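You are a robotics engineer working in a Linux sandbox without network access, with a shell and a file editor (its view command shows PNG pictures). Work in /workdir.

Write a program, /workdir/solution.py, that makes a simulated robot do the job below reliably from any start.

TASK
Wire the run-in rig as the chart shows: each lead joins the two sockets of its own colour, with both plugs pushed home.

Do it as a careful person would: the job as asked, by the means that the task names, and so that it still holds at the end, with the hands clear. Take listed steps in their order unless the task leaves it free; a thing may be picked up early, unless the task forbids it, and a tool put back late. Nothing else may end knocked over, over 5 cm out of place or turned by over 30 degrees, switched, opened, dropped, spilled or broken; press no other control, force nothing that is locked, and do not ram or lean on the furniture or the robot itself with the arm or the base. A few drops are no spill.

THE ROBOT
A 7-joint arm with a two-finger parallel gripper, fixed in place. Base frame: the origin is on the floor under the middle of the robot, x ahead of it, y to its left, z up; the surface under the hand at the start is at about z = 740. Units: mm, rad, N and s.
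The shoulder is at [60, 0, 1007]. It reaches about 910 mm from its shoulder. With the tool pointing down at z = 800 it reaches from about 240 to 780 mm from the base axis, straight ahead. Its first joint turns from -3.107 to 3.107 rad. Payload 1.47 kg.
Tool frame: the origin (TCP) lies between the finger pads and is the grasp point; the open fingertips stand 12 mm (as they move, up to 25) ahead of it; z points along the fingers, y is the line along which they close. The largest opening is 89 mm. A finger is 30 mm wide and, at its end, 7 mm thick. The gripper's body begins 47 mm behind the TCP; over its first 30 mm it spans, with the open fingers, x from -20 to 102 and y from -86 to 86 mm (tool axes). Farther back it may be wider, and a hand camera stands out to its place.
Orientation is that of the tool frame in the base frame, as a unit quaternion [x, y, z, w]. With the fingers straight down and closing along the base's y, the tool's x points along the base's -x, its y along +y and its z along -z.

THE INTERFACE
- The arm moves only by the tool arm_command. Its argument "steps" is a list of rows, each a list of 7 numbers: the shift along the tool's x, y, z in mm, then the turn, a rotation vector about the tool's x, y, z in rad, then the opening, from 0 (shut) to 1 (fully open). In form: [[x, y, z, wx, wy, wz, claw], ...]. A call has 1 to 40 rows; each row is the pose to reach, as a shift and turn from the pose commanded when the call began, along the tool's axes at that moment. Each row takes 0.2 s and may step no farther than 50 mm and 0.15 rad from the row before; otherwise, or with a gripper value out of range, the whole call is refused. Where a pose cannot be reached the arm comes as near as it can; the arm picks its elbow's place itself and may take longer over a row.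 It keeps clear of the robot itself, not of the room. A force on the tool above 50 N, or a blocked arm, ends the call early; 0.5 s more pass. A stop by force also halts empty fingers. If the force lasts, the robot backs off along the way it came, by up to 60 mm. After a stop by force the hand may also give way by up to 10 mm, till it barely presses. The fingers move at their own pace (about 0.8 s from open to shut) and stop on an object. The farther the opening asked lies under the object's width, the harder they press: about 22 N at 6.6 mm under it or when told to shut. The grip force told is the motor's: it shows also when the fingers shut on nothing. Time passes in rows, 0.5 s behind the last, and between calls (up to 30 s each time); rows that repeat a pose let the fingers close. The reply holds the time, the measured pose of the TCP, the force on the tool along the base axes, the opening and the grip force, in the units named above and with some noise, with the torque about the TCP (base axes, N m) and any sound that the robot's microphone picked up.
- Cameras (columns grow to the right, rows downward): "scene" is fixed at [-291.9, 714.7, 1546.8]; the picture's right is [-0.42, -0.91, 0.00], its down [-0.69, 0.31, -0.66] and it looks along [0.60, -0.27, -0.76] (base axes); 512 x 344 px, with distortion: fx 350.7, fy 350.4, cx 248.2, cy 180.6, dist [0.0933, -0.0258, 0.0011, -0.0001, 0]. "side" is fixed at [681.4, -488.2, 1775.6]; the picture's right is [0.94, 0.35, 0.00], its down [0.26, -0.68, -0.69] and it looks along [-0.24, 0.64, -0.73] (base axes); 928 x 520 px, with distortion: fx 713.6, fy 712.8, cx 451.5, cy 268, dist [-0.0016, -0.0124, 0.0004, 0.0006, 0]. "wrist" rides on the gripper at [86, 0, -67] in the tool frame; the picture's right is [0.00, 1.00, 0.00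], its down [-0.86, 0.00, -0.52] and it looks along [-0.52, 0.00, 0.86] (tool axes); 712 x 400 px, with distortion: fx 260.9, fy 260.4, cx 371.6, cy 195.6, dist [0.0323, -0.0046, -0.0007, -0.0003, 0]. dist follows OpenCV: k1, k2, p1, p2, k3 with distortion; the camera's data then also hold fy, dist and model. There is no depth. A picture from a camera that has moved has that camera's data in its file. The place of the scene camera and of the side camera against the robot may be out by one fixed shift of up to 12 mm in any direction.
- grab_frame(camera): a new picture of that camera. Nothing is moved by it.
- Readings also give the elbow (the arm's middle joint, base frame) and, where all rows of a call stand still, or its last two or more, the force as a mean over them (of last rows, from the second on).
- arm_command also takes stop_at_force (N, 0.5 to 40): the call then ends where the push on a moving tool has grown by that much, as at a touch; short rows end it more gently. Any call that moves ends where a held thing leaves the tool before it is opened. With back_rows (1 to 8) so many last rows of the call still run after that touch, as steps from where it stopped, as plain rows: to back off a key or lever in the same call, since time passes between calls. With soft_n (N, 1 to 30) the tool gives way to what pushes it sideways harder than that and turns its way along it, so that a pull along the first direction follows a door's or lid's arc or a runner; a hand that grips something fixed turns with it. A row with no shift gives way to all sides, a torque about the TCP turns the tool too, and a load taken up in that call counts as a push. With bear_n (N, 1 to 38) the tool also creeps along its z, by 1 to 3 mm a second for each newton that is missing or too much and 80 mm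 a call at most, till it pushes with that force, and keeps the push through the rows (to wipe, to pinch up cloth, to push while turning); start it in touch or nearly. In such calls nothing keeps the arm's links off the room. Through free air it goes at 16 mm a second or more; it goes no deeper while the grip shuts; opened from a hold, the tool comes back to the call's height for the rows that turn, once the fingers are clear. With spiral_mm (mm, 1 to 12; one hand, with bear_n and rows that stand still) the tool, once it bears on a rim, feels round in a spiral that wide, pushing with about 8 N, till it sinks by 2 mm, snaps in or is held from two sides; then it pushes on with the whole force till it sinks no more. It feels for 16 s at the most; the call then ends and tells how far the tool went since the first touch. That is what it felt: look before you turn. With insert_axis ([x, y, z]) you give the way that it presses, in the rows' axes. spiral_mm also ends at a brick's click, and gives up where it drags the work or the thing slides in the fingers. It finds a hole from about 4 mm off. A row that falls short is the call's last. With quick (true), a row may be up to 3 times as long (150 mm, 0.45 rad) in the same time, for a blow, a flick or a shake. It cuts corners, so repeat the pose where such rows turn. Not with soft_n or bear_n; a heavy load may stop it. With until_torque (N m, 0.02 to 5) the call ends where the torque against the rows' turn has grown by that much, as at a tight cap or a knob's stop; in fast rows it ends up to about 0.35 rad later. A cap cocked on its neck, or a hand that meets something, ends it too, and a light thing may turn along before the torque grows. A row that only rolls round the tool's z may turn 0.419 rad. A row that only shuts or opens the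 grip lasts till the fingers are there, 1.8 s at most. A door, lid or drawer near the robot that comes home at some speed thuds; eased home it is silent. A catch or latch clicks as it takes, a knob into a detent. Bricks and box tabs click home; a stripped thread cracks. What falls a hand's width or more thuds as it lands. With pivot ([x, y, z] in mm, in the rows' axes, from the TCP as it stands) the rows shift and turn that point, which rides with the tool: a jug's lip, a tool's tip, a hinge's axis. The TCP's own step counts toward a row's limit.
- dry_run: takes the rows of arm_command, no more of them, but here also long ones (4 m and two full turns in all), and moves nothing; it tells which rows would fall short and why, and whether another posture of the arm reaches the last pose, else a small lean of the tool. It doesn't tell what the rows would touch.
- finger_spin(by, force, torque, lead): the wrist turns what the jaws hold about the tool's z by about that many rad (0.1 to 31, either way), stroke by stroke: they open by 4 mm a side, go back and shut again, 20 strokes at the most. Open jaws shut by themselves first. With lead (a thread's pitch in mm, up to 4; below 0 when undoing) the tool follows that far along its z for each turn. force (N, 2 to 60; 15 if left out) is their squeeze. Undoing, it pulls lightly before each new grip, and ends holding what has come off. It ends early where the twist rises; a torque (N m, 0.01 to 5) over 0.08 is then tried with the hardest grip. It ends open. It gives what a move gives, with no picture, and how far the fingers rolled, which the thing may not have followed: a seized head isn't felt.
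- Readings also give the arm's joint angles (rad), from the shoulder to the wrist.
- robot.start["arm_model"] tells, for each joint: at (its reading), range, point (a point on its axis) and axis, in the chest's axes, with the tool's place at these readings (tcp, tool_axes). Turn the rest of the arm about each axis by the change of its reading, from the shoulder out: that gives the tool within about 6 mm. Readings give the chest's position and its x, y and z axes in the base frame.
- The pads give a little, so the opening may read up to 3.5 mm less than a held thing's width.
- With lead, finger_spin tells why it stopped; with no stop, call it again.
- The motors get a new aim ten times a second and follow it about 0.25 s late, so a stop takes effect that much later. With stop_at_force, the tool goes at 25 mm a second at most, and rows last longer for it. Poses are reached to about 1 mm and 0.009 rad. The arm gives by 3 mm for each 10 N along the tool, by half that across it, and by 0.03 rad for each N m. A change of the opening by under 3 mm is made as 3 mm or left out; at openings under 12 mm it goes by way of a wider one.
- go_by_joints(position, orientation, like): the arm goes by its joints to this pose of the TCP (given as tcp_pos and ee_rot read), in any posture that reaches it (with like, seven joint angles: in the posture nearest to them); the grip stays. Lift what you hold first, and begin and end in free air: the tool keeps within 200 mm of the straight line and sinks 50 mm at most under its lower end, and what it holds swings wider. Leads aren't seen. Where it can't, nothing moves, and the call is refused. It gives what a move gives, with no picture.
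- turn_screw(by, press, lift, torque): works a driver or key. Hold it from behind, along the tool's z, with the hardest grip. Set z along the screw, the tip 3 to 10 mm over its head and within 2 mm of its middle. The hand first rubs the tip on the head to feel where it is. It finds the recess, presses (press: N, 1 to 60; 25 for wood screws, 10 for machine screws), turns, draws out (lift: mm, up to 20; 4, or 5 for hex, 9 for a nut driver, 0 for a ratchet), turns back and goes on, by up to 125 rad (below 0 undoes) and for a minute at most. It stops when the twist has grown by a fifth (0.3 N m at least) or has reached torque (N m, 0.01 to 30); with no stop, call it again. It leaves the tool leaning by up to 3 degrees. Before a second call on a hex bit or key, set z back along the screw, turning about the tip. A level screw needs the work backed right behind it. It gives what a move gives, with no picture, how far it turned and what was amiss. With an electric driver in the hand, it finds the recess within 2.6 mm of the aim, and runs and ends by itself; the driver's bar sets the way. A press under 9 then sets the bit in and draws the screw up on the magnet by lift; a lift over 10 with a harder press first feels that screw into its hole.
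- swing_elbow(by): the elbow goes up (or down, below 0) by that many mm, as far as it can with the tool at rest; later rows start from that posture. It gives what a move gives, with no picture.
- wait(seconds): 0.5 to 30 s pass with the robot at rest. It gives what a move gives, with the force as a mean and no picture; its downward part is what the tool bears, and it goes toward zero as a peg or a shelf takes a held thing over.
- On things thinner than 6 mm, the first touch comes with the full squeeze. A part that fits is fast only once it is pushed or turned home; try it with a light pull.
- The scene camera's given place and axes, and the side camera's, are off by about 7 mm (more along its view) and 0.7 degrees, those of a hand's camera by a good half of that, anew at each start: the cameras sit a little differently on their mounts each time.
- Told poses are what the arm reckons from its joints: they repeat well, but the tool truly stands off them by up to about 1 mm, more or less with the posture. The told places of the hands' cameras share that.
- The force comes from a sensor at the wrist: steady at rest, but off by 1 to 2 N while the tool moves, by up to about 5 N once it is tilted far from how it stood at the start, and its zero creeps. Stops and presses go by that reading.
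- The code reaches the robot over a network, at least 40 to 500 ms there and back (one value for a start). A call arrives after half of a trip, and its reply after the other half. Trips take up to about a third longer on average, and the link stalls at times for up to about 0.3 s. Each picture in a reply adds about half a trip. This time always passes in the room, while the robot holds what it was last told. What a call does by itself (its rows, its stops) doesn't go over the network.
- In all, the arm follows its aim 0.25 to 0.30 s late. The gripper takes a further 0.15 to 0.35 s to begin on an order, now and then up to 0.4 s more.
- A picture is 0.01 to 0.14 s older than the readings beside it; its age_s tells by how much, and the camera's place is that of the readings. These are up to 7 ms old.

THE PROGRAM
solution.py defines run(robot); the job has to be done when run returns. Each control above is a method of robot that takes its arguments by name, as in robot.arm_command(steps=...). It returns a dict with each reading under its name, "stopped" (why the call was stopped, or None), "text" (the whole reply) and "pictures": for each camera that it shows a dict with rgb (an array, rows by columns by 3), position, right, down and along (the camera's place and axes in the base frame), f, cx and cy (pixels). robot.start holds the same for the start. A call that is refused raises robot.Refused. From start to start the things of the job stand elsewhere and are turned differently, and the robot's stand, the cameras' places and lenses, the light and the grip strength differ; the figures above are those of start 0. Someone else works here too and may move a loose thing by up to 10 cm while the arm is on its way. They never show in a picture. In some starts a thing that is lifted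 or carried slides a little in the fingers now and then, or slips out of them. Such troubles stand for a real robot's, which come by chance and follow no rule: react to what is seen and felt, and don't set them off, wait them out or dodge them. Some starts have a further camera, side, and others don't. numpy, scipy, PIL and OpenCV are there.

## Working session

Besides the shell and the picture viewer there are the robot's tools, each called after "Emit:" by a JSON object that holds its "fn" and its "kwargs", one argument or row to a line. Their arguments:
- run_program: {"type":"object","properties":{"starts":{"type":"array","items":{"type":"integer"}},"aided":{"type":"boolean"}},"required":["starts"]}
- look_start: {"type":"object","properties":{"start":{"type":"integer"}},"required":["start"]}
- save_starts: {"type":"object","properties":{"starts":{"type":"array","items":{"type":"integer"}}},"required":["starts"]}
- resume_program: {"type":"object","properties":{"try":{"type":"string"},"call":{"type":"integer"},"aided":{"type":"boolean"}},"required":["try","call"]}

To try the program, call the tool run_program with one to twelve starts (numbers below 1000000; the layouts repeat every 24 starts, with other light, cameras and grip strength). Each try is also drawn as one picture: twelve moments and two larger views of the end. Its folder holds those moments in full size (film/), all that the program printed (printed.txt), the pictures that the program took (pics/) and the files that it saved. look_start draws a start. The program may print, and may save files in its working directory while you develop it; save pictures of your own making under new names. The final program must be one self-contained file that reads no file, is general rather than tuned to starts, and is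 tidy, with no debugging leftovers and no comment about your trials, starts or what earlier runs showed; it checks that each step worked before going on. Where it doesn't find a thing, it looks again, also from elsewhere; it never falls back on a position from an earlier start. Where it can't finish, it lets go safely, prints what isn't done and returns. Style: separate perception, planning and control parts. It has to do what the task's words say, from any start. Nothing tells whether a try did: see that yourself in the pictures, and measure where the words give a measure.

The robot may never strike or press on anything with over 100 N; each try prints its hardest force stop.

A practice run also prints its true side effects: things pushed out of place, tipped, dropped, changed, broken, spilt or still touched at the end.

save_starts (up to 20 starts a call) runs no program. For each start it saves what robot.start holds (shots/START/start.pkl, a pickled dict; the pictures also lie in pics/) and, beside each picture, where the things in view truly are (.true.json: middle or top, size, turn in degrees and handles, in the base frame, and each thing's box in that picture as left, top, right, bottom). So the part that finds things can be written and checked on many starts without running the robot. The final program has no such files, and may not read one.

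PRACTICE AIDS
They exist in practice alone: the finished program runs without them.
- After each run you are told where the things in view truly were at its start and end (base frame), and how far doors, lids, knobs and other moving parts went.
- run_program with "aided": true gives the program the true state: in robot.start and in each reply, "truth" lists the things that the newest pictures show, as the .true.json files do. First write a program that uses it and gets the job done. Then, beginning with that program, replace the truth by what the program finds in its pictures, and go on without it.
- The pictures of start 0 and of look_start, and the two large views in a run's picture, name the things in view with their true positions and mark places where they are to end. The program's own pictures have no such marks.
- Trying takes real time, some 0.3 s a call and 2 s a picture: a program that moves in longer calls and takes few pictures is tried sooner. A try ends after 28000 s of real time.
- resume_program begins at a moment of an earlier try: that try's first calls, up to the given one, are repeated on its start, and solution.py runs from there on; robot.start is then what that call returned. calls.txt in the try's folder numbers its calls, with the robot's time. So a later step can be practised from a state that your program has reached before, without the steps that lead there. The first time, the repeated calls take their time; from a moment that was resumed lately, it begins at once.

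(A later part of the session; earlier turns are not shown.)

```bash
cd /workdir && cat parts/p1_see.py
```

```text
# ======================================================================== perception

BLUR_GROWTH = 0.8        # by so much the bright tip of a pin reaches too far in a picture
HOME_GAP = 0.9           # the gap that the body's rounded edge leaves at a plug that is home
VOXEL = 2.5


def read(image, pixels):
    """Bilinear values of an image at an array of pixel positions."""
    u = np.clip(pixels[..., 0], 0, image.shape[1] - 1.001)
    v = np.clip(pixels[..., 1], 0, image.shape[0] - 1.001)
    i, j = v.astype(int), u.astype(int)
    a, b = v - i, u - j
    if image.ndim == 3:
        a, b = a[..., None], b[..., None]
    upper = image[i, j] * (1 - b) + image[i, j + 1] * b
    lower = image[i + 1, j] * (1 - b) + image[i + 1, j + 1] * b
    return upper * (1 - a) + lower * a


def ramp(value, zero, one):
    return np.clip((value - zero) / (one - zero), 0, 1)


class View:
    """A picture of the hand camera, with the tool's pose and opening when it was taken."""

    def __init__(self, picture, tool, opening, mount):
        self.rgb = np.asarray(picture["rgb"], np.float32)
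        self.shape = self.rgb.shape[:2]
        self.focal = np.array([picture["f"], picture.get("fy", picture["f"])], float)
        self.centre = np.array([picture["cx"], picture["cy"]], float)
        self.matrix = np.r_[np.c_[np.diag(self.focal), self.centre], [UP]]
        self.dist = np.array(picture.get("dist", np.zeros(5)), float)
        pixels = np.indices(self.shape, np.float32)[::-1].reshape(2, -1, 1).transpose(1, 2, 0).copy()
        self.undistorted = cv2.undistortPoints(pixels, self.matrix, self.dist, P=self.matrix).reshape(*self.shape, 2)
        axes = np.array([picture["right"], picture["down"], picture["along"]], float).T
        self.told = Pose(picture["position"], Rotation.from_matrix(axes).as_matrix())
        self.tool, self.opening = tool, opening
        self.set_mount(mount)

    def set_mount(self, mount):
        """Corrects the told place of the camera by a shift and turn in its own axes."""
        self.camera = self.told.nudged(mount)

    def project(self, points):
        local = self.camera.to_local(points)
        flat = np.clip(local[..., :2] / np.maximum(local[..., 2:], 1e-3), -2.2, 2.2)
        x, y = flat[..., 0], flat[..., 1]
        k1, k2, p1, p2, k3 = self.dist
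        r2 = np.minimum(x * x + y * y, 4.0)
        gain = 1 + r2 * (k1 + r2 * (k2 + r2 * k3))
        u = x * gain + 2 * p1 * x * y + p2 * (r2 + 2 * x * x)
        v = y * gain + p1 * (r2 + 2 * y * y) + 2 * p2 * x * y
        return np.stack([u, v], -1) * self.focal + self.centre

    def on_plane(self, pixels, point, normal=UP):
        pixels = np.asarray(pixels, float)
        flat = cv2.undistortPoints(pixels.reshape(-1, 1, 2), self.matrix, self.dist)[:, 0]
        rays = np.c_[flat, np.ones(len(flat))] @ self.camera.R.T
        reach = (np.asarray(point) - self.camera.p) @ normal / (rays @ normal + 1e-12)
        reach = np.where(reach > 0, np.minimum(reach, 1e4), 1e4)
        return (self.camera.p + rays * reach[:, None]).reshape(pixels.shape[:-1] + (3,))

    def pixel_size(self, points):
        return self.camera.to_local(points)[..., 2] / self.focal[0]

    def shows(self, points, margin=0.0):
        pixels = self.project(points)
        limit = np.array(self.shape[::-1]) - 1 - margin
        return np.all((pixels >= margin) & (pixels <= limit), -1) & (self.pixel_size(points) > 0)

    def sample(self, points, image=None):
        return read(self.rgb if image is None else image, self.project(points))

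    def cover(self, frame, boxes):
        """Mask of the pixels covered by boxes given in a frame."""
        mask = np.zeros(self.shape, np.uint8)
        for box in boxes:
            lines = [np.linspace(a, b, 17) for a, b in itertools.combinations(corners(box), 2)]
            local = self.camera.to_local(frame.to_base(np.concatenate(lines)))
            local = local[local[:, 2] > 8]
            if len(local) > 2:
                pixels = local[:, :2] / local[:, 2:] * self.focal + self.centre
                cv2.fillConvexPoly(mask, cv2.convexHull(np.round(8 * pixels).astype(np.int32)), 1, shift=3)
        return cv2.remap(mask, self.undistorted, None, cv2.INTER_NEAREST, borderMode=cv2.BORDER_REPLICATE) > 0

    def segment(self, bench_colour):
        """Per pixel: how much it looks like each lead colour, and whether the hand hides it."""
        r, g, b = np.moveaxis((cv2.GaussianBlur(self.rgb, (0, 0), 0.5) + 4) / (bench_colour + 4), -1, 0)
        maps = {"red": ramp((r - g - np.maximum(g - b, 0)) / r, 0.10, 0.42),
                "green": ramp((g - r - np.maximum(b - g, 0)) / g, 0.10, 0.40),
                "blue": ramp((b - np.maximum(r, g)) / b, 0.17, 0.40),
                "yellow": ramp((np.minimum(r, g) - b) / g, 0.12, 0.42)}
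        coloured = ramp(np.max(list(maps.values()), 0), 0.1, 0.5)
        maps["black"] = ramp(1.5 * r - 0.5 * b, 0.60, 0.40) * (1 - coloured)
        self.maps, self.bench_colour = maps, bench_colour
        self.hidden = self.cover(self.tool, hand_boxes(self.opening)[:-1])


def bench_colour_in(view, rig=None):
    """The bench's colour in this light: in front of the rig or, lacking that, the commonest warm tone."""
    if rig is None:
        pixels = view.rgb[::3, ::3].reshape(-1, 3) + 1
        warmth = np.log(pixels[:, 0] / pixels[:, 2])
        warm = pixels[(warmth > 0.12) & (warmth < 0.6) & (pixels[:, 1] > 0.5 * np.percentile(pixels[:, 1], 95))]
        return np.median(warm if len(warm) > 200 else pixels, 0)
    ahead, left = np.meshgrid(np.arange(-200, -40, 5.0), np.arange(-300, 300, 5.0))
    points = rig.frame.to_base(np.stack([ahead, left, 0 * ahead], -1).reshape(-1, 3))
    return np.median(view.sample(points[view.shows(points)]), 0)


class Rig:
    """The rig's frame and the centres of its socket holes."""

    def __init__(self, holes):
        self.holes = np.array(holes, float)
        offsets = np.array([offset for _, offset in SOCKETS], float)
        left, middle = np.polyfit(offsets, self.holes, 1)
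        self.frame = Pose.lying(middle - SOCKET_HEIGHT * UP, heading_of(left) - np.pi / 2)
        self.heading, self.bench_z = self.frame.heading, self.frame.p[2]
        self.inward, self.left = self.frame.R[:, 0], self.frame.R[:, 1]

    def sockets_of(self, colour):
        return [k for k, (name, _) in enumerate(SOCKETS) if name == colour]

    def seat(self, socket):
        """The pose of a plug that is pushed home in a socket."""
        return Pose(self.holes[socket] - BODY_FRONT * self.inward, self.frame.R)

    def clearance(self, points):
        local = self.frame.to_local(points)
        return np.min([box_distance(local, box) for box in RIG_BOXES], 0)


def round_spots(view):
    """Colour and place, at socket height, of every small round patch of colour."""
    spots = []
    for colour in COLOURS:
        mask = ndimage.binary_fill_holes(view.maps[colour] > 0.5).astype(np.uint8)
        count, labels, stats, middles = cv2.connectedComponentsWithStats(mask)
        for k in range(1, count):
            area = stats[k, cv2.CC_STAT_AREA]
            if not 10 < area < 1500:
                continue
            rows, columns = np.nonzero(labels == k)
            ellipse = 4 * np.pi * np.sqrt(max(np.linalg.det(np.cov(columns, rows)), 1e-3))
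            place = view.on_plane(middles[k], (NOMINAL_BENCH_Z + SOCKET_HEIGHT) * UP)
            if area > 0.85 * ellipse and area * view.pixel_size(place) ** 2 < 700:
                spots.append((colour, place))
    return spots


def find_rig(view):
    """Matches the row of sockets to the round patches in a picture; None if it is not there."""
    spots = round_spots(view)
    if len(spots) < 4:
        return None
    places = np.array([place for _, place in spots])
    offsets = np.array([offset for _, offset in SOCKETS], float)
    alike = np.array([[colour == name for name, _ in SOCKETS] for colour, _ in spots])
    best, best_score = None, 3.2
    for (i, a), (j, b) in itertools.combinations(zip(*np.nonzero(alike)), 2):
        if i == j or abs(offsets[a] - offsets[b]) < 70:
            continue
        left = (places[i] - places[j]) / (offsets[a] - offsets[b])
        holes = places[i] + np.outer(offsets - offsets[a], left)
        if abs(np.linalg.norm(left) - 1) > 0.08 or np.cross(left, UP) @ (holes[4] - view.camera.p) < 20:
            continue
        misses = np.where(alike, np.linalg.norm(places[:, None] - holes, axis=-1), np.inf).min(0)
        score = np.sum(ramp(misses, 12, 4))
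        if score > best_score:
            best, best_score = holes, score
    return None if best is None else Rig(best)


def fit_disc(view, centre, rig, angles):
    """Fits a circle to the rim of a socket's disc along spokes at these angles.

    Returns its centre and whether the rim is there all along.
    """
    spokes = np.outer(np.cos(angles), rig.left) + np.outer(np.sin(angles), UP)
    circle = np.c_[np.cos(angles), np.sin(angles), np.ones_like(angles)]
    radii = np.arange(7.5, 14.1, 0.25)
    for _ in range(3):
        profile = view.sample(centre + spokes[:, None] * radii[:, None])
        disc, face = np.median(profile[:, :4], (0, 1)), np.median(profile[:, -4:], (0, 1))
        share = (profile - face) @ (disc - face) / max(np.sum((disc - face) ** 2), 1.0)
        edge = radii[0] - 0.125 + 0.25 * np.clip(share, 0, 1).sum(1)
        fit = least_squares(lambda x: circle @ x - edge, [0, 0, DISC_RADIUS], loss="cauchy", f_scale=0.3)
        centre = centre + fit.x[0] * rig.left + fit.x[1] * UP
    return centre, np.mean(np.abs(fit.fun) < 0.7) > 0.85 and abs(fit.x[2] - DISC_RADIUS) < 1.0


def find_disc(view, colour, guess, rig, search):
    """The centre of a socket's disc near a guess, in the plane of the face; None if it is not seen whole."""
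    ticks = np.arange(-search - 16, search + 16.1, 0.5)
    across, up = np.meshgrid(ticks, ticks)
    patch = view.sample(guess + across[..., None] * rig.left + up[..., None] * UP, view.maps[colour])
    radius = np.hypot(*np.meshgrid(np.arange(-16, 16.1, 0.5), np.arange(-16, 16.1, 0.5)))
    inner, outer = (radius > 4) & (radius < 9.5), (radius > 11.5) & (radius < 15)
    pattern = inner / inner.sum() - outer / outer.sum()
    match = cv2.matchTemplate(patch.astype(np.float32), pattern.astype(np.float32), cv2.TM_CCORR)
    _, contrast, _, (column, row) = cv2.minMaxLoc(match)
    centre = guess + (column * 0.5 - search) * rig.left + (row * 0.5 - search) * UP
    if contrast < 0.35 or not view.shows(centre, 14 / view.pixel_size(centre)):
        return None
    centre, whole = fit_disc(view, centre, rig, np.linspace(0, 2 * np.pi, 48, endpoint=False))
    return centre if whole else None


def find_hole(view, guess, rig):
    """The centre of a socket's hole, as the point about which the middle of its disc is symmetric."""
    across, up = grid(np.arange(-4.5, 4.6, 0.5), np.arange(-4.5, 4.6, 0.5)).T
    offsets = (np.outer(across, rig.left) + np.outer(up, UP))[np.hypot(across, up) < 4.6]

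    def asymmetry(shift):
        centre = guess + shift[0] * rig.left + shift[1] * UP
        patch = view.sample(centre + offsets)
        return (patch - patch[::-1]).ravel() / (2 * np.sqrt(patch.size * patch.var(0).mean()) + 1e-6)

    starts = itertools.product(np.arange(-3.5, 3.6, 0.5), repeat=2)
    fit = least_squares(asymmetry, min(starts, key=lambda shift: np.sum(asymmetry(shift) ** 2)), max_nfev=15)
    if np.linalg.norm(fit.fun) > 0.45 or np.abs(fit.x).max() > 4:
        return None
    return guess + fit.x[0] * rig.left + fit.x[1] * UP


def calibrate(views, rig, mount, search):
    """Adjusts the camera's mount and the sockets' places to the discs in several views.

    Returns the rig, the mount, the number of discs used in each view and the remaining error in pixels.
    """
    seen = []
    for n, view in enumerate(views):
        view.set_mount(mount)
        for k, (colour, _) in enumerate(SOCKETS):
            centre = find_disc(view, colour, rig.holes[k], rig, search) if view.shows(rig.holes[k]) else None
            if centre is not None:
                seen.append((n, k, view.project(centre)))
    counts = [sum(n == m for m, _, _ in seen) for n in range(len(views))]
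    if len(seen) < 4:
        return rig, mount, counts, np.inf
    layout = np.array([[0, offset, SOCKET_HEIGHT] for _, offset in SOCKETS], float)
    which, sockets, pixels = (np.array(column) for column in zip(*seen))

    def holes_for(x):
        return Pose.lying(x[6:9], x[9]).to_base(layout + x[10:].reshape(-1, 3))

    def errors(x):
        for view in views:
            view.set_mount(x[:6])
        shown = np.array([view.project(holes_for(x)) for view in views])
        return np.r_[(shown[which, sockets] - pixels).ravel() / 0.3, x[:3] / 6, x[3:6] / 0.01,
                     (x[8] - NOMINAL_BENCH_Z) / 2, x[10:] / 0.4]

    start = np.r_[mount, rig.frame.p, rig.heading, np.zeros(layout.size)]
    scale = np.r_[np.ones(3), np.full(3, 0.004), np.ones(3), 0.004, np.ones(layout.size)]
    x = least_squares(errors, start, loss="soft_l1", f_scale=1.5, x_scale=scale).x
    error = 0.3 * np.median(np.abs(errors(x)[:pixels.size]))
    return Rig(holes_for(x)), x[:6], counts, error


def plug_parts():
    """Points whose hulls are a plug's body, its boot with the first bit of cord, and its pin."""
    def ring(x, radius):
        angles = np.linspace(0, 2 * np.pi, 12, endpoint=False)
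        return np.c_[np.full(12, x), radius * np.cos(angles), radius * np.sin(angles)]

    def block(inset):
        x, y, z = inset - [0, BODY_HALF, BODY_HALF]
        return corners(((BODY_REAR + x, BODY_FRONT - x), (y, -y), (z, -z)))

    body = np.concatenate([block(0.6 * (1 - np.eye(3)[k])) for k in range(3)])
    boot = np.concatenate([ring(BODY_REAR, 4.7), ring(BOOT_END, 3.1)])
    pin = np.concatenate([ring(BODY_FRONT, PIN_RADIUS), ring(PIN_TIP - 0.8, PIN_RADIUS), ring(PIN_TIP, 1.3)])
    cord = np.concatenate([ring(BOOT_END, CORD_RADIUS), ring(BOOT_END - 12, CORD_RADIUS)])
    return body, boot, cord, pin


PLUG_PARTS = plug_parts()


def outline_distances(view, pose, pixels):
    """Signed pixel distances from the outline of a plug's coloured part and of its pin."""
    distances = []
    for part in PLUG_PARTS:
        points = view.project(pose.to_base(part))
        hull = points[cv2.convexHull(points.astype(np.float32), returnPoints=False)[:, 0]]
        sides = np.roll(hull, -1, 0) - hull
        normals = np.c_[sides[:, 1], -sides[:, 0]] / (np.linalg.norm(sides, axis=1, keepdims=True) + 1e-9)
        distances.append((pixels @ normals.T - np.sum(normals * hull, 1)).max(-1))
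    return np.min(distances[:3], 0), distances[3]


def pixels_around(view, pose, margin):
    """The grid of pixels that holds a plug's outline and a margin; it may reach out of the picture."""
    points = view.project(pose.to_base(np.concatenate(PLUG_PARTS)))
    low, high = np.floor(points.min(0) - margin).astype(int), np.ceil(points.max(0) + margin).astype(int)
< truncated lines 300-423 >
...s a lead of one of these colours hanging over its body."""
        over = self.pose.to_base(grid(np.arange(-24, 9, 2), (-4, 0, 4), [9]))
        return abs(self.pose.to_local(self.view.camera.p)[1]) < 25 and self.cords_at(over, colours) > 0.5


def trace_cord(view, colour, plug, ignore):
    """Poses, 10 mm apart, where the cord behind a lying plug shows; short hidden stretches are bridged."""
    own = view.maps[colour] * ~ignore
    image = np.maximum(own, 0.6 * np.max([ignore] + list(view.maps.values()), 0))
    pose = Pose.lying(plug.p - 3 * UP, plug.heading).nudged([BOOT_END, 0, 0, 0, 0, 0])
    poses, hidden = [], 0
    for _ in range(16):
        headings = pose.heading + np.radians(np.arange(-32, 33, 4))
        rays = np.array([pose.p - np.outer(np.arange(4, 17, 3), level(heading)) for heading in headings])
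        support = (view.sample(rays, image) * view.shows(rays)).mean(1)
        if support.max() < 0.5 or hidden > 3:
            break
        heading = np.average(headings, weights=ramp(support, 0.8 * support.max(), support.max()))
        pose = Pose.lying(pose.p - 10 * level(heading), heading)
        if view.sample(pose.to_base(grid([0], (-1.5, 0, 1.5), [0])), own).max() > 0.5:
            poses.append(pose)
        else:
            hidden += 1
    return poses


LYING_SPREAD = (10, 10, 0.7, 0.08, 0.03, 0.5)


def beyond_bench_work(view, rig, seated):
    """Mask of the pixels where no loose plug can show: the hand, the rig and the plugs in their sockets."""
    mask = view.hidden | view.cover(rig.frame, [((x[0] + 1.5, x[1]), y, z) for x, y, z in RIG_BOXES])
    for socket in seated:
        mask |= view.cover(rig.seat(socket), [((BOOT_END, BODY_FRONT), (-9, 9), (-9, 9))])
    return mask


def best_plug_at(view, colour, place, ignore, headings):
    """Pose and score of a plug that lies with its body near a place and points in one of these headings."""
    trials = [Pose.lying(place + 3 * level(heading), heading) for heading in headings]
    pose, shift = match_plug(view, colour, trials, ignore, int(16 / view.pixel_size(place)) + 1)
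    pose = Pose(view.on_plane(view.project(pose.p) + shift, place), pose.R)
    return fit_plug([(view, ignore)], colour, pose, LYING_SPREAD)


def find_plugs(view, rig, colours, ignore):
    """The loose plugs of these colours that a view shows."""
    plugs, plane = [], (rig.bench_z + BODY_HALF) * UP
    for colour in colours:
        thickness = cv2.distanceTransform(((view.maps[colour] > 0.5) & ~ignore).astype(np.uint8), cv2.DIST_L2, 5)
        rows, columns = np.nonzero((thickness > 1.9) & (thickness >= ndimage.maximum_filter(thickness, 9)))
        if not len(rows):
            continue
        places = view.on_plane(np.c_[columns, rows], plane)
        local = rig.frame.to_local(places)
        size = view.pixel_size(places)
        half_width = (thickness[rows, columns] - 0.5) * size
        likely = ((half_width > 3.8) & (half_width < 16) & (size < 2.2) & (rig.clearance(places) > 0)
                  & (local[:, 0] > -340) & (local[:, 0] < 160) & (np.abs(local[:, 1]) < 620))
        tried = []
        for k in sorted(np.nonzero(likely)[0], key=lambda k: abs(half_width[k] - 7)):
            if len(tried) >= 8 or any(np.linalg.norm(places[k] - other) < 20 for other in tried):
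                continue
            tried.append(places[k])
            pose, score = best_plug_at(view, colour, places[k], ignore, np.radians(np.arange(0, 360, 12)))
            if 0.3 < score < 0.9 or colour == "yellow":
                turned = best_plug_at(view, colour, places[k], ignore, pose.heading + np.radians([168, 180, 192]))
                pose, score = max((pose, score), turned, key=lambda fit: fit[1])
            twin = any(p.colour == colour and np.linalg.norm(p.pose.p - pose.p) < 12 for p in plugs)
            whole = view.shows(pose.to_base([[PIN_TIP, 0, 0], [BOOT_END, 0, 0]]), 3).all()
            if score > 0.5 and whole and not twin:
                plugs.append(Plug(colour, pose, score, view, ignore))
    return plugs


def carve(views, rig):
    """For each colour, the points over the bench at which views from many places agree on a lead."""
    floor = rig.frame.to_base(grid(np.arange(-240, 60, VOXEL), np.arange(-500, 500, VOXEL), [0]))
    floor = floor[rig.clearance(floor) > 4]
    points = np.concatenate([floor + height * UP for height in np.arange(VOXEL, 100, VOXEL)])
    votes = np.zeros((len(points), len(COLOURS) + 1), np.int8)
    for view in views:
        labels = np.argmax([view.maps[colour] for colour in COLOURS] + [np.full(view.shape, 0.25)], 0)
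        telling = ~view.hidden & ~(view.cover(rig.frame, RIG_BOXES) & (labels == COLOURS.index("black")))
        seen = np.nonzero(view.shows(points))[0]
        columns, rows = np.round(view.project(points[seen])).astype(int).T
        votes[seen, labels[rows, columns]] += telling[rows, columns]
        points, votes = points[votes[:, -1] < 3], votes[votes[:, -1] < 3]
    enough = np.maximum(3 + 3 * votes[:, -1], 0.6 * votes.sum(1))
    leads = {}
    for k, colour in enumerate(COLOURS):
        found = points[votes[:, k] >= enough]
        bulk = neighbours_within(found, 25)
        leads[colour] = found[(bulk > 15) & (bulk < 1500)]
    return leads


def neighbours_within(points, radius):
    return cKDTree(points).query_ball_point(points, radius, return_length=True)


def loose_end(points):
    """Of a lead given as points: the middle of its thickest part, and poses along the lead that head that way.

    With each pose comes how clearly the lead runs level and straight there, from 0 to 1.
    """
    tree = cKDTree(points)

    def around(place, radius):
        return points[tree.query_ball_point(place, radius)]

    end = points[np.argmax(neighbours_within(points, 14))]
    tip = end + 30 * unit(end - around(end, 70).mean(0) + 0.1 * UP)
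    pieces = []
    for k in np.unique(np.round(points / 12), axis=0, return_index=True)[1]:
        middle = around(around(points[k], 12).mean(0), 12).mean(0)
        offsets = around(middle, 24)[:, :2] - middle[:2]
        (across, along), axes = np.linalg.eigh(offsets.T @ offsets / len(offsets) + np.eye(2))
        heading = heading_of(axes[:, 1]) + np.pi * (axes[:, 1] @ (tip - middle)[:2] < 0)
        pieces.append((Pose.lying(middle, heading), 1 - np.sqrt(across / along)))
    return end, pieces


def shows_body(view, colour, plug):
    """Whether the top of a plug's body shows where a plug of this colour is thought to be."""
    top = plug.to_base(grid(np.arange(-15, -4), (-3, 0, 3), [BODY_HALF]))
    return view.sample(top, view.maps[colour]).mean() > 0.35


def shows_cord(view, colour, spot):
    """Whether a narrow cord of this colour runs along a spot on the bench."""
    points = spot.to_base(grid((-10, 0, 10), np.arange(-7, 8), [CORD_RADIUS]))
    widths = np.sum(view.sample(points, view.maps[colour]).reshape(3, -1) > 0.5, 1)
    return widths.min() > 0 and np.median(widths) < 12


def find_pin(view, plug):
    """Where the visible part of a held plug's pin begins and ends, along the axis of its supposed pose, or None."""
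    along, across = np.arange(BODY_FRONT - 4, PIN_TIP + 14, 0.2), np.arange(-7, 7.01, 0.2)
    r, g, b = (view.sample(plug.to_base(grid(along, across, [0]))) / view.bench_colour).T
    brass = (r + 0.5 * g - 1.5 * b).reshape(len(along), len(across))
    offsets = np.arange(-2, 2.01, 0.1)
    middles = ramp(np.abs(across - offsets[:, None]), 2.0, 1.0)
    flanks = [ramp(np.abs(across - offsets[:, None] - side), 1.0, 0.5) for side in (-4, 4)]
    middle, *sides = (brass @ (mask / mask.sum(1, keepdims=True)).T for mask in [middles] + flanks)
    contrast = middle - np.maximum(*sides)
    column = np.argmax(np.maximum(contrast[along > BODY_FRONT + 6], 0).sum(0))
    profile = ndimage.uniform_filter1d(contrast[:, column], 5)
    peak = np.argmax(ndimage.uniform_filter1d(profile, 35))
    labels, _ = ndimage.label(profile > 0.5 * profile[peak])
    shown = along[labels == labels[peak]]
    return None if profile[peak] < 0.08 or shown[-1] > along[-3] else shown[[0, -1]]


def refine_hold(view, colour, held):
    """The pose in the tool frame that explains where a held plug's pin shows; None if the plug sits badly.

    The fingers centre the plug, so it can only have slid, risen or pitched about them.
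    """
    plug = view.tool * held
    if not shows_body(view, colour, plug):
        return None
    camera, pivot = plug.to_local(view.camera.p), held.inverse().p[0]
    ahead, above = np.array([BODY_FRONT, PIN_TIP]), np.array([BODY_HALF, 0])
    slopes = (ahead - camera[0]) / (camera[2] - above)
    expected = ahead + above * slopes + [0, PIN_RADIUS * (np.hypot(1, slopes[1]) - 1) + BLUR_GROWTH]
    if expected[0] > PIN_TIP - 4:
        return held
    seen = find_pin(view, plug)
    if seen is None:
        return None
    effects = np.c_[np.ones(2), slopes, slopes * (ahead - pivot) - above]
    gain = effects * np.square([1.2, 0.7, 0.04])
    slide, rise, pitch = gain.T @ np.linalg.solve(gain @ effects.T + 0.25 * np.eye(2), seen - expected)
    if abs(pitch) > 0.22 or abs(slide) > 6:
        return None
    return held.nudged([slide, 0, rise - pivot * pitch, 0, -pitch, 0])


def seat_gap(view, rig, socket):
    """How far the plug in a socket stands out from home, by the ends of its top; None if no plug shows there."""
    colour, seat = SOCKETS[socket][0], rig.seat(socket)
    if not shows_body(view, colour, seat):
        return None
    centre, _ = fit_disc(view, rig.holes[socket], rig, np.radians(np.r_[-42:43:6, 138:223:6]))
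    if np.linalg.norm(centre - rig.holes[socket]) < 6:
        seat = seat.shifted(centre - rig.holes[socket])
    gaps = np.arange(-2, PIN_LENGTH - 2, 0.1)

    def brightening(x):
        """How fast the picture grows brighter towards the cord, at each gap behind this place on the plug."""
        colours = view.sample(seat.to_base(grid(x - gaps, np.arange(-4, 4.1), [BODY_HALF]))).reshape(len(gaps), -1, 3)
        return np.median(ndimage.gaussian_filter1d(np.log(colours.max(-1) + 5), 8, 0, order=1, mode="nearest"), 1)

    front = brightening(BODY_FRONT)
    near = np.abs(gaps - gaps[np.argmax(front - brightening(BODY_REAR - 1))]) < 1
    return gaps[near][np.argmax(front[near])] - HOME_GAP


class Bench:
    """What is known of the rig and the leads.

    crossings holds the upper lead's colour, the lower one's and the place; phantoms the places where a closer look
    found no plug; under_loops those where the loop of a seated lead hangs over a plug.
    """

    def __init__(self):
        self.rig, self.mount, self.colour = None, np.zeros(6), None
        self.seated, self.loose, self.views = set(), [], []
        self.crossings, self.phantoms, self.under_loops = [], [], []

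    def view_of(self, picture, tool, opening):
        view = View(picture, tool, opening, self.mount)
        view.segment(bench_colour_in(view) if self.colour is None else self.colour)
        return view

    def open_sockets(self, colour):
        return [k for k, (name, _) in enumerate(SOCKETS) if name == colour and k not in self.seated]

    def loose_of(self, colour):
        return [plug for plug in self.loose if plug.colour == colour]

    def anchors(self, colour):
        """Where the cord of a lead leaves its seated plugs."""
        return [self.rig.seat(k).to_base([BOOT_END, 0, 0]) for k in self.seated if SOCKETS[k][0] == colour]

    def open_colours(self):
        return [colour for colour in COLOURS if self.open_sockets(colour)]

    def seated_colours(self):
        return {SOCKETS[k][0] for k in self.seated}

    def unseen_colours(self):
        return [colour for colour in COLOURS if len(self.loose_of(colour)) < len(self.open_sockets(colour))]

    def update(self, view, colours=COLOURS):
        """Merges the loose plugs of a view into the known ones and returns those just seen."""
        colours = [colour for colour in colours if self.open_sockets(colour)]
        ignore = beyond_bench_work(view, self.rig, self.seated)
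        self.views = [(view, ignore)] + self.views[:7]
        found = [plug for plug in find_plugs(view, self.rig, colours, ignore)
                 if all(np.linalg.norm(plug.pose.p - end) < CORD_LENGTH + 50 for end in self.anchors(plug.colour))]
        for new in found:
            new.trust *= 0.7 ** sum(np.linalg.norm(new.pose.p - place) < 15 for place in self.phantoms)
            others = set(COLOURS) - {new.colour}
            self.crossings += [(upper, new.colour, place) for upper in others for place in new.covered_by(upper)]
            if new.under_loop(others & self.seated_colours()):
                self.under_loops.append(new.pose.p)
        for colour in colours:
            plugs = [new for new in found if new.colour == colour]
            for old in self.loose_of(colour):
                self.loose.remove(old)
                same = [new for new in plugs if np.linalg.norm(new.pose.p - old.pose.p) < 25]
                ends = old.pose.to_base([[PIN_TIP, 0, 0], [0, 0, 0], [BOOT_END, 0, 0]])
                in_sight = view.shows(ends, 5).all() and view.sample(ends, ignore).max() < 0.1
                sharp = np.linalg.norm(old.pose.p - view.camera.p) / view.focal[0] < max(1.3 * old.pixel_size, 0.9)
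                if same and (sharp or same[0].trust > old.trust):
                    continue
                old.trust *= 0.6 if in_sight and sharp else 1.0
                plugs = [plug for plug in plugs if plug not in same] + [old]
            plugs = sorted((plug for plug in plugs if plug.trust > 0.3), key=lambda plug: -plug.trust)
            self.loose += plugs[:len(self.open_sockets(colour))]
        return [plug for plug in found if plug in self.loose]

    def forget(self, plug):
        if plug in self.loose:
            self.loose.remove(plug)

    def disturb(self, colour, place):
        """Notes that a lead is taken up at a place: it leaves the crossings near by, and its other plug may shift."""
        self.crossings = [(upper, lower, other) for upper, lower, other in self.crossings
                          if colour not in (upper, lower) or np.linalg.norm(other - place) > 120]
        for plug in self.loose_of(colour):
            plug.trust *= 0.75

    def clutter(self, points, own_colour):
        """For points on the bench: how much the newest view of each shows another lead or the bench's edge."""
        values = np.full(points.shape[:-1], np.nan)
        for view, ignore in self.views:
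            fresh = np.isnan(values) & view.shows(points) & (view.sample(points, ignore) < 0.1)
            values[fresh] = leads_at(view, points[fresh], set(COLOURS) - {own_colour})
        return np.nan_to_num(values, nan=0.2)


def leads_at(view, points, colours):
    """How much a view shows any of these colours at points."""
    pixels = view.project(points)
    return np.max([np.zeros(len(points))] + [read(view.maps[colour], pixels) for colour in colours], 0)
```

```bash
cd /workdir && sed -n 298,426p parts/p1_see.py
```

```text
    points = view.project(pose.to_base(np.concatenate(PLUG_PARTS)))
    low, high = np.floor(points.min(0) - margin).astype(int), np.ceil(points.max(0) + margin).astype(int)
    return np.stack(np.meshgrid(np.arange(low[0], high[0] + 1), np.arange(low[1], high[1] + 1)), -1)


def evidence_at(view, colour, pixels, ignore):
    """At whole pixels: the share of the lead's colour, the share of brass, and how far the pixel counts."""
    rows, columns = np.clip(pixels[..., 1], 0, view.shape[0] - 1), np.clip(pixels[..., 0], 0, view.shape[1] - 1)
    others = [view.maps[name][rows, columns] for name in COLOURS if name not in (colour, "black", "yellow")]
    weight = (1 - ramp(np.max(others, 0), 0.2, 0.6)) * ~ignore[rows, columns]
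    weight = weight * (rows == pixels[..., 1]) * (columns == pixels[..., 0])
    return view.maps[colour][rows, columns], view.maps["yellow"][rows, columns], weight


def behind_boot(view, pose, pixels):
    """Whether pixels lie farther back than the first bit of cord, where its course is unknown."""
    end, middle = view.project(pose.to_base([[BOOT_END - 5, 0, 0], [0, 0, 0]]))
    return (pixels - end) @ (middle - end) < 0


def fit_plug(sights, colour, pose, spread, rounds=3):
    """Fits a plug's outline to (view, ignored pixels) pairs; spread is the doubt in its six freedoms.

    Returns the pose and a score from 0 to 1.
    """
    spread = np.asarray(spread, float)
    scale = np.array([1, 1, 1, 0.05, 0.03, 0.03, 0.3])
    x = np.zeros(7)
    for blur in np.linspace(1.4, 0.6, rounds):
        samples = []
        for view, ignore in sights:
            now = pose.nudged(x)
            pixels = pixels_around(view, now, 5).reshape(-1, 2)
            body, pin = outline_distances(view, now, pixels)
            own, brass, weight = evidence_at(view, colour, pixels, ignore)
            keep = (np.abs(np.minimum(body, pin)) < 3.5 * blur + 1) & (weight > 0) & ~behind_boot(view, now, pixels)
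            if colour != "yellow":
                near_pin = pin < 3.5 * blur + 1
                own, weight = np.maximum(own, brass * near_pin), weight * np.where(near_pin, 1, 1 - brass)
            samples.append((view, pixels[keep], own[keep], weight[keep]))

        def errors(x):
            terms = []
            for view, pixels, own, weight in samples:
                distance = np.minimum(*outline_distances(view, pose.nudged(x), pixels)) - x[6]
                terms.append((0.5 - 0.5 * np.tanh(distance / (1.4 * blur)) - own) * weight)
            return np.concatenate(terms + [0.6 * x[:6] / spread, [0.6 * x[6] / 0.4]])

        x = least_squares(errors, x, x_scale=scale, max_nfev=8, xtol=1e-3, ftol=1e-3).x
    pose = pose.nudged(x)
    return pose, min(plug_score(view, colour, pose, ignore) for view, ignore in sights)


def plug_score(view, colour, pose, ignore):
    """How well a plug at this pose explains the picture: filled outline, free rim, a brass pin that ends."""
    pixels = pixels_around(view, pose, 6).reshape(-1, 2)
    body, pin = outline_distances(view, pose, pixels)
    own, brass, weight = evidence_at(view, colour, pixels, ignore)
    weight = weight * ~behind_boot(view, pose, pixels)
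    outside = np.minimum(body, pin)
    inside, rim, on_pin = body < -0.7, (outside > 1.0) & (outside < 4), (pin < -0.3) & (body > 1.0)
    if weight[inside].sum() < 0.45 * max(inside.sum(), 10):
        return 0.0

    def mean(values, where, otherwise):
        return (values[where] @ weight[where] + 2 * otherwise) / (weight[where].sum() + 2)

    def seen_at(x, image):
        points = pose.to_base([[x, y, 0] for y in np.arange(-6, 6.1)])
        return np.max(view.sample(points, image) * (view.sample(points, ignore) < 0.1) * view.shows(points))

    filled = max(mean(own, inside, 0) - mean(own, rim, 0.3), 0)
    has_pin = ramp(mean(brass, on_pin, 0.25), 0.05, 0.45)
    runs_on = min(seen_at(PIN_TIP + gap, view.maps[colour]) for gap in (7, 12, 17))
    return float(filled * (0.5 + 0.5 * has_pin) * (1 - 0.3 * runs_on))


def match_plug(view, colour, poses, ignore, reach):
    """Of several trial poses, the one and the pixel shift (up to reach) that suit the picture best."""
    best = (-np.inf, None, None)
    for pose in poses:
        pixels = pixels_around(view, pose, 4)
        body, pin = outline_distances(view, pose, pixels)
        outside = np.minimum(body, pin)
        rim = (outside > 0.7) & (outside < 3.5) & ~behind_boot(view, pose, pixels)
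        on_pin = (pin < 0) & (body > 0)
        low, high = pixels[0, 0] - reach, pixels[-1, -1] + reach
        area = np.stack(np.meshgrid(np.arange(low[0], high[0] + 1), np.arange(low[1], high[1] + 1)), -1)
        own, brass, weight = evidence_at(view, colour, area, ignore)
        terms = (((own - 0.5) * weight, (body < 0) * 1.0 - rim), ((brass - 0.4) * weight, 2.0 * on_pin))
        match = sum(cv2.matchTemplate(image.astype(np.float32), mask.astype(np.float32), cv2.TM_CCORR)
                    for image, mask in terms) / np.sum((body < 0) | rim)
        _, score, _, corner = cv2.minMaxLoc(match)
        if score > best[0]:
            best = (score, pose, np.array(corner) - reach)
    return best[1], best[2]


class Plug:
    """A loose plug as last seen, with the course of its cord; its trust fades when it may have moved."""

    def __init__(self, colour, pose, score, view, ignore):
        self.colour, self.pose, self.trust, self.view = colour, pose, score, view
        self.pixel_size = float(np.linalg.norm(pose.p - view.camera.p) / view.focal[0])
        margin = 0.7 + 2 * self.pixel_size
        body, pin = (np.array([-1, 1]) * (half + margin) for half in (BODY_HALF, PIN_RADIUS))
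        self.not_others = ignore | view.cover(pose, [((BODY_FRONT, PIN_TIP + 2), pin, pin)])
        self.not_own = ignore | view.cover(pose, [((BOOT_END, PIN_TIP + 2), body, body)])
        self.cord = trace_cord(view, colour, pose, ignore)

    def cords_at(self, points, colours):
        """From 0 to 1: whether its picture shows a cord of one of these colours at any of the points."""
        view = self.view
        own = leads_at(view, points, {self.colour} & colours) * (view.sample(points, self.not_own) < 0.1)
        other = leads_at(view, points, colours - {self.colour}) * (view.sample(points, self.not_others) < 0.1)
        return float(ramp(np.sort(np.maximum(own, other) * view.shows(points))[-3], 0.4, 0.8))

    def covered_by(self, colour):
        """The places where the lead of this colour lies over the plug or the cord behind it."""
        boot = self.pose.nudged([BOOT_END, 0, -2, 0, 0, 0])
        lines = [self.pose.to_base(grid(np.arange(BOOT_END, BODY_FRONT), [0], [2]))]
        lines += [pose.to_base(grid(np.arange(-13, 1), [0], [0])) for pose in [boot] + self.cord]
        return [line.mean(0) for line in lines if self.cords_at(line, {colour}) > 0.5]

    def under_loop(self, colours):
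        """Whether its picture, taken in line with it, shows a lead of one of these colours hanging over its body."""
        over = self.pose.to_base(grid(np.arange(-24, 9, 2), (-4, 0, 4), [9]))
        return abs(self.pose.to_local(self.view.camera.p)[1]) < 25 and self.cords_at(over, colours) > 0.5
```

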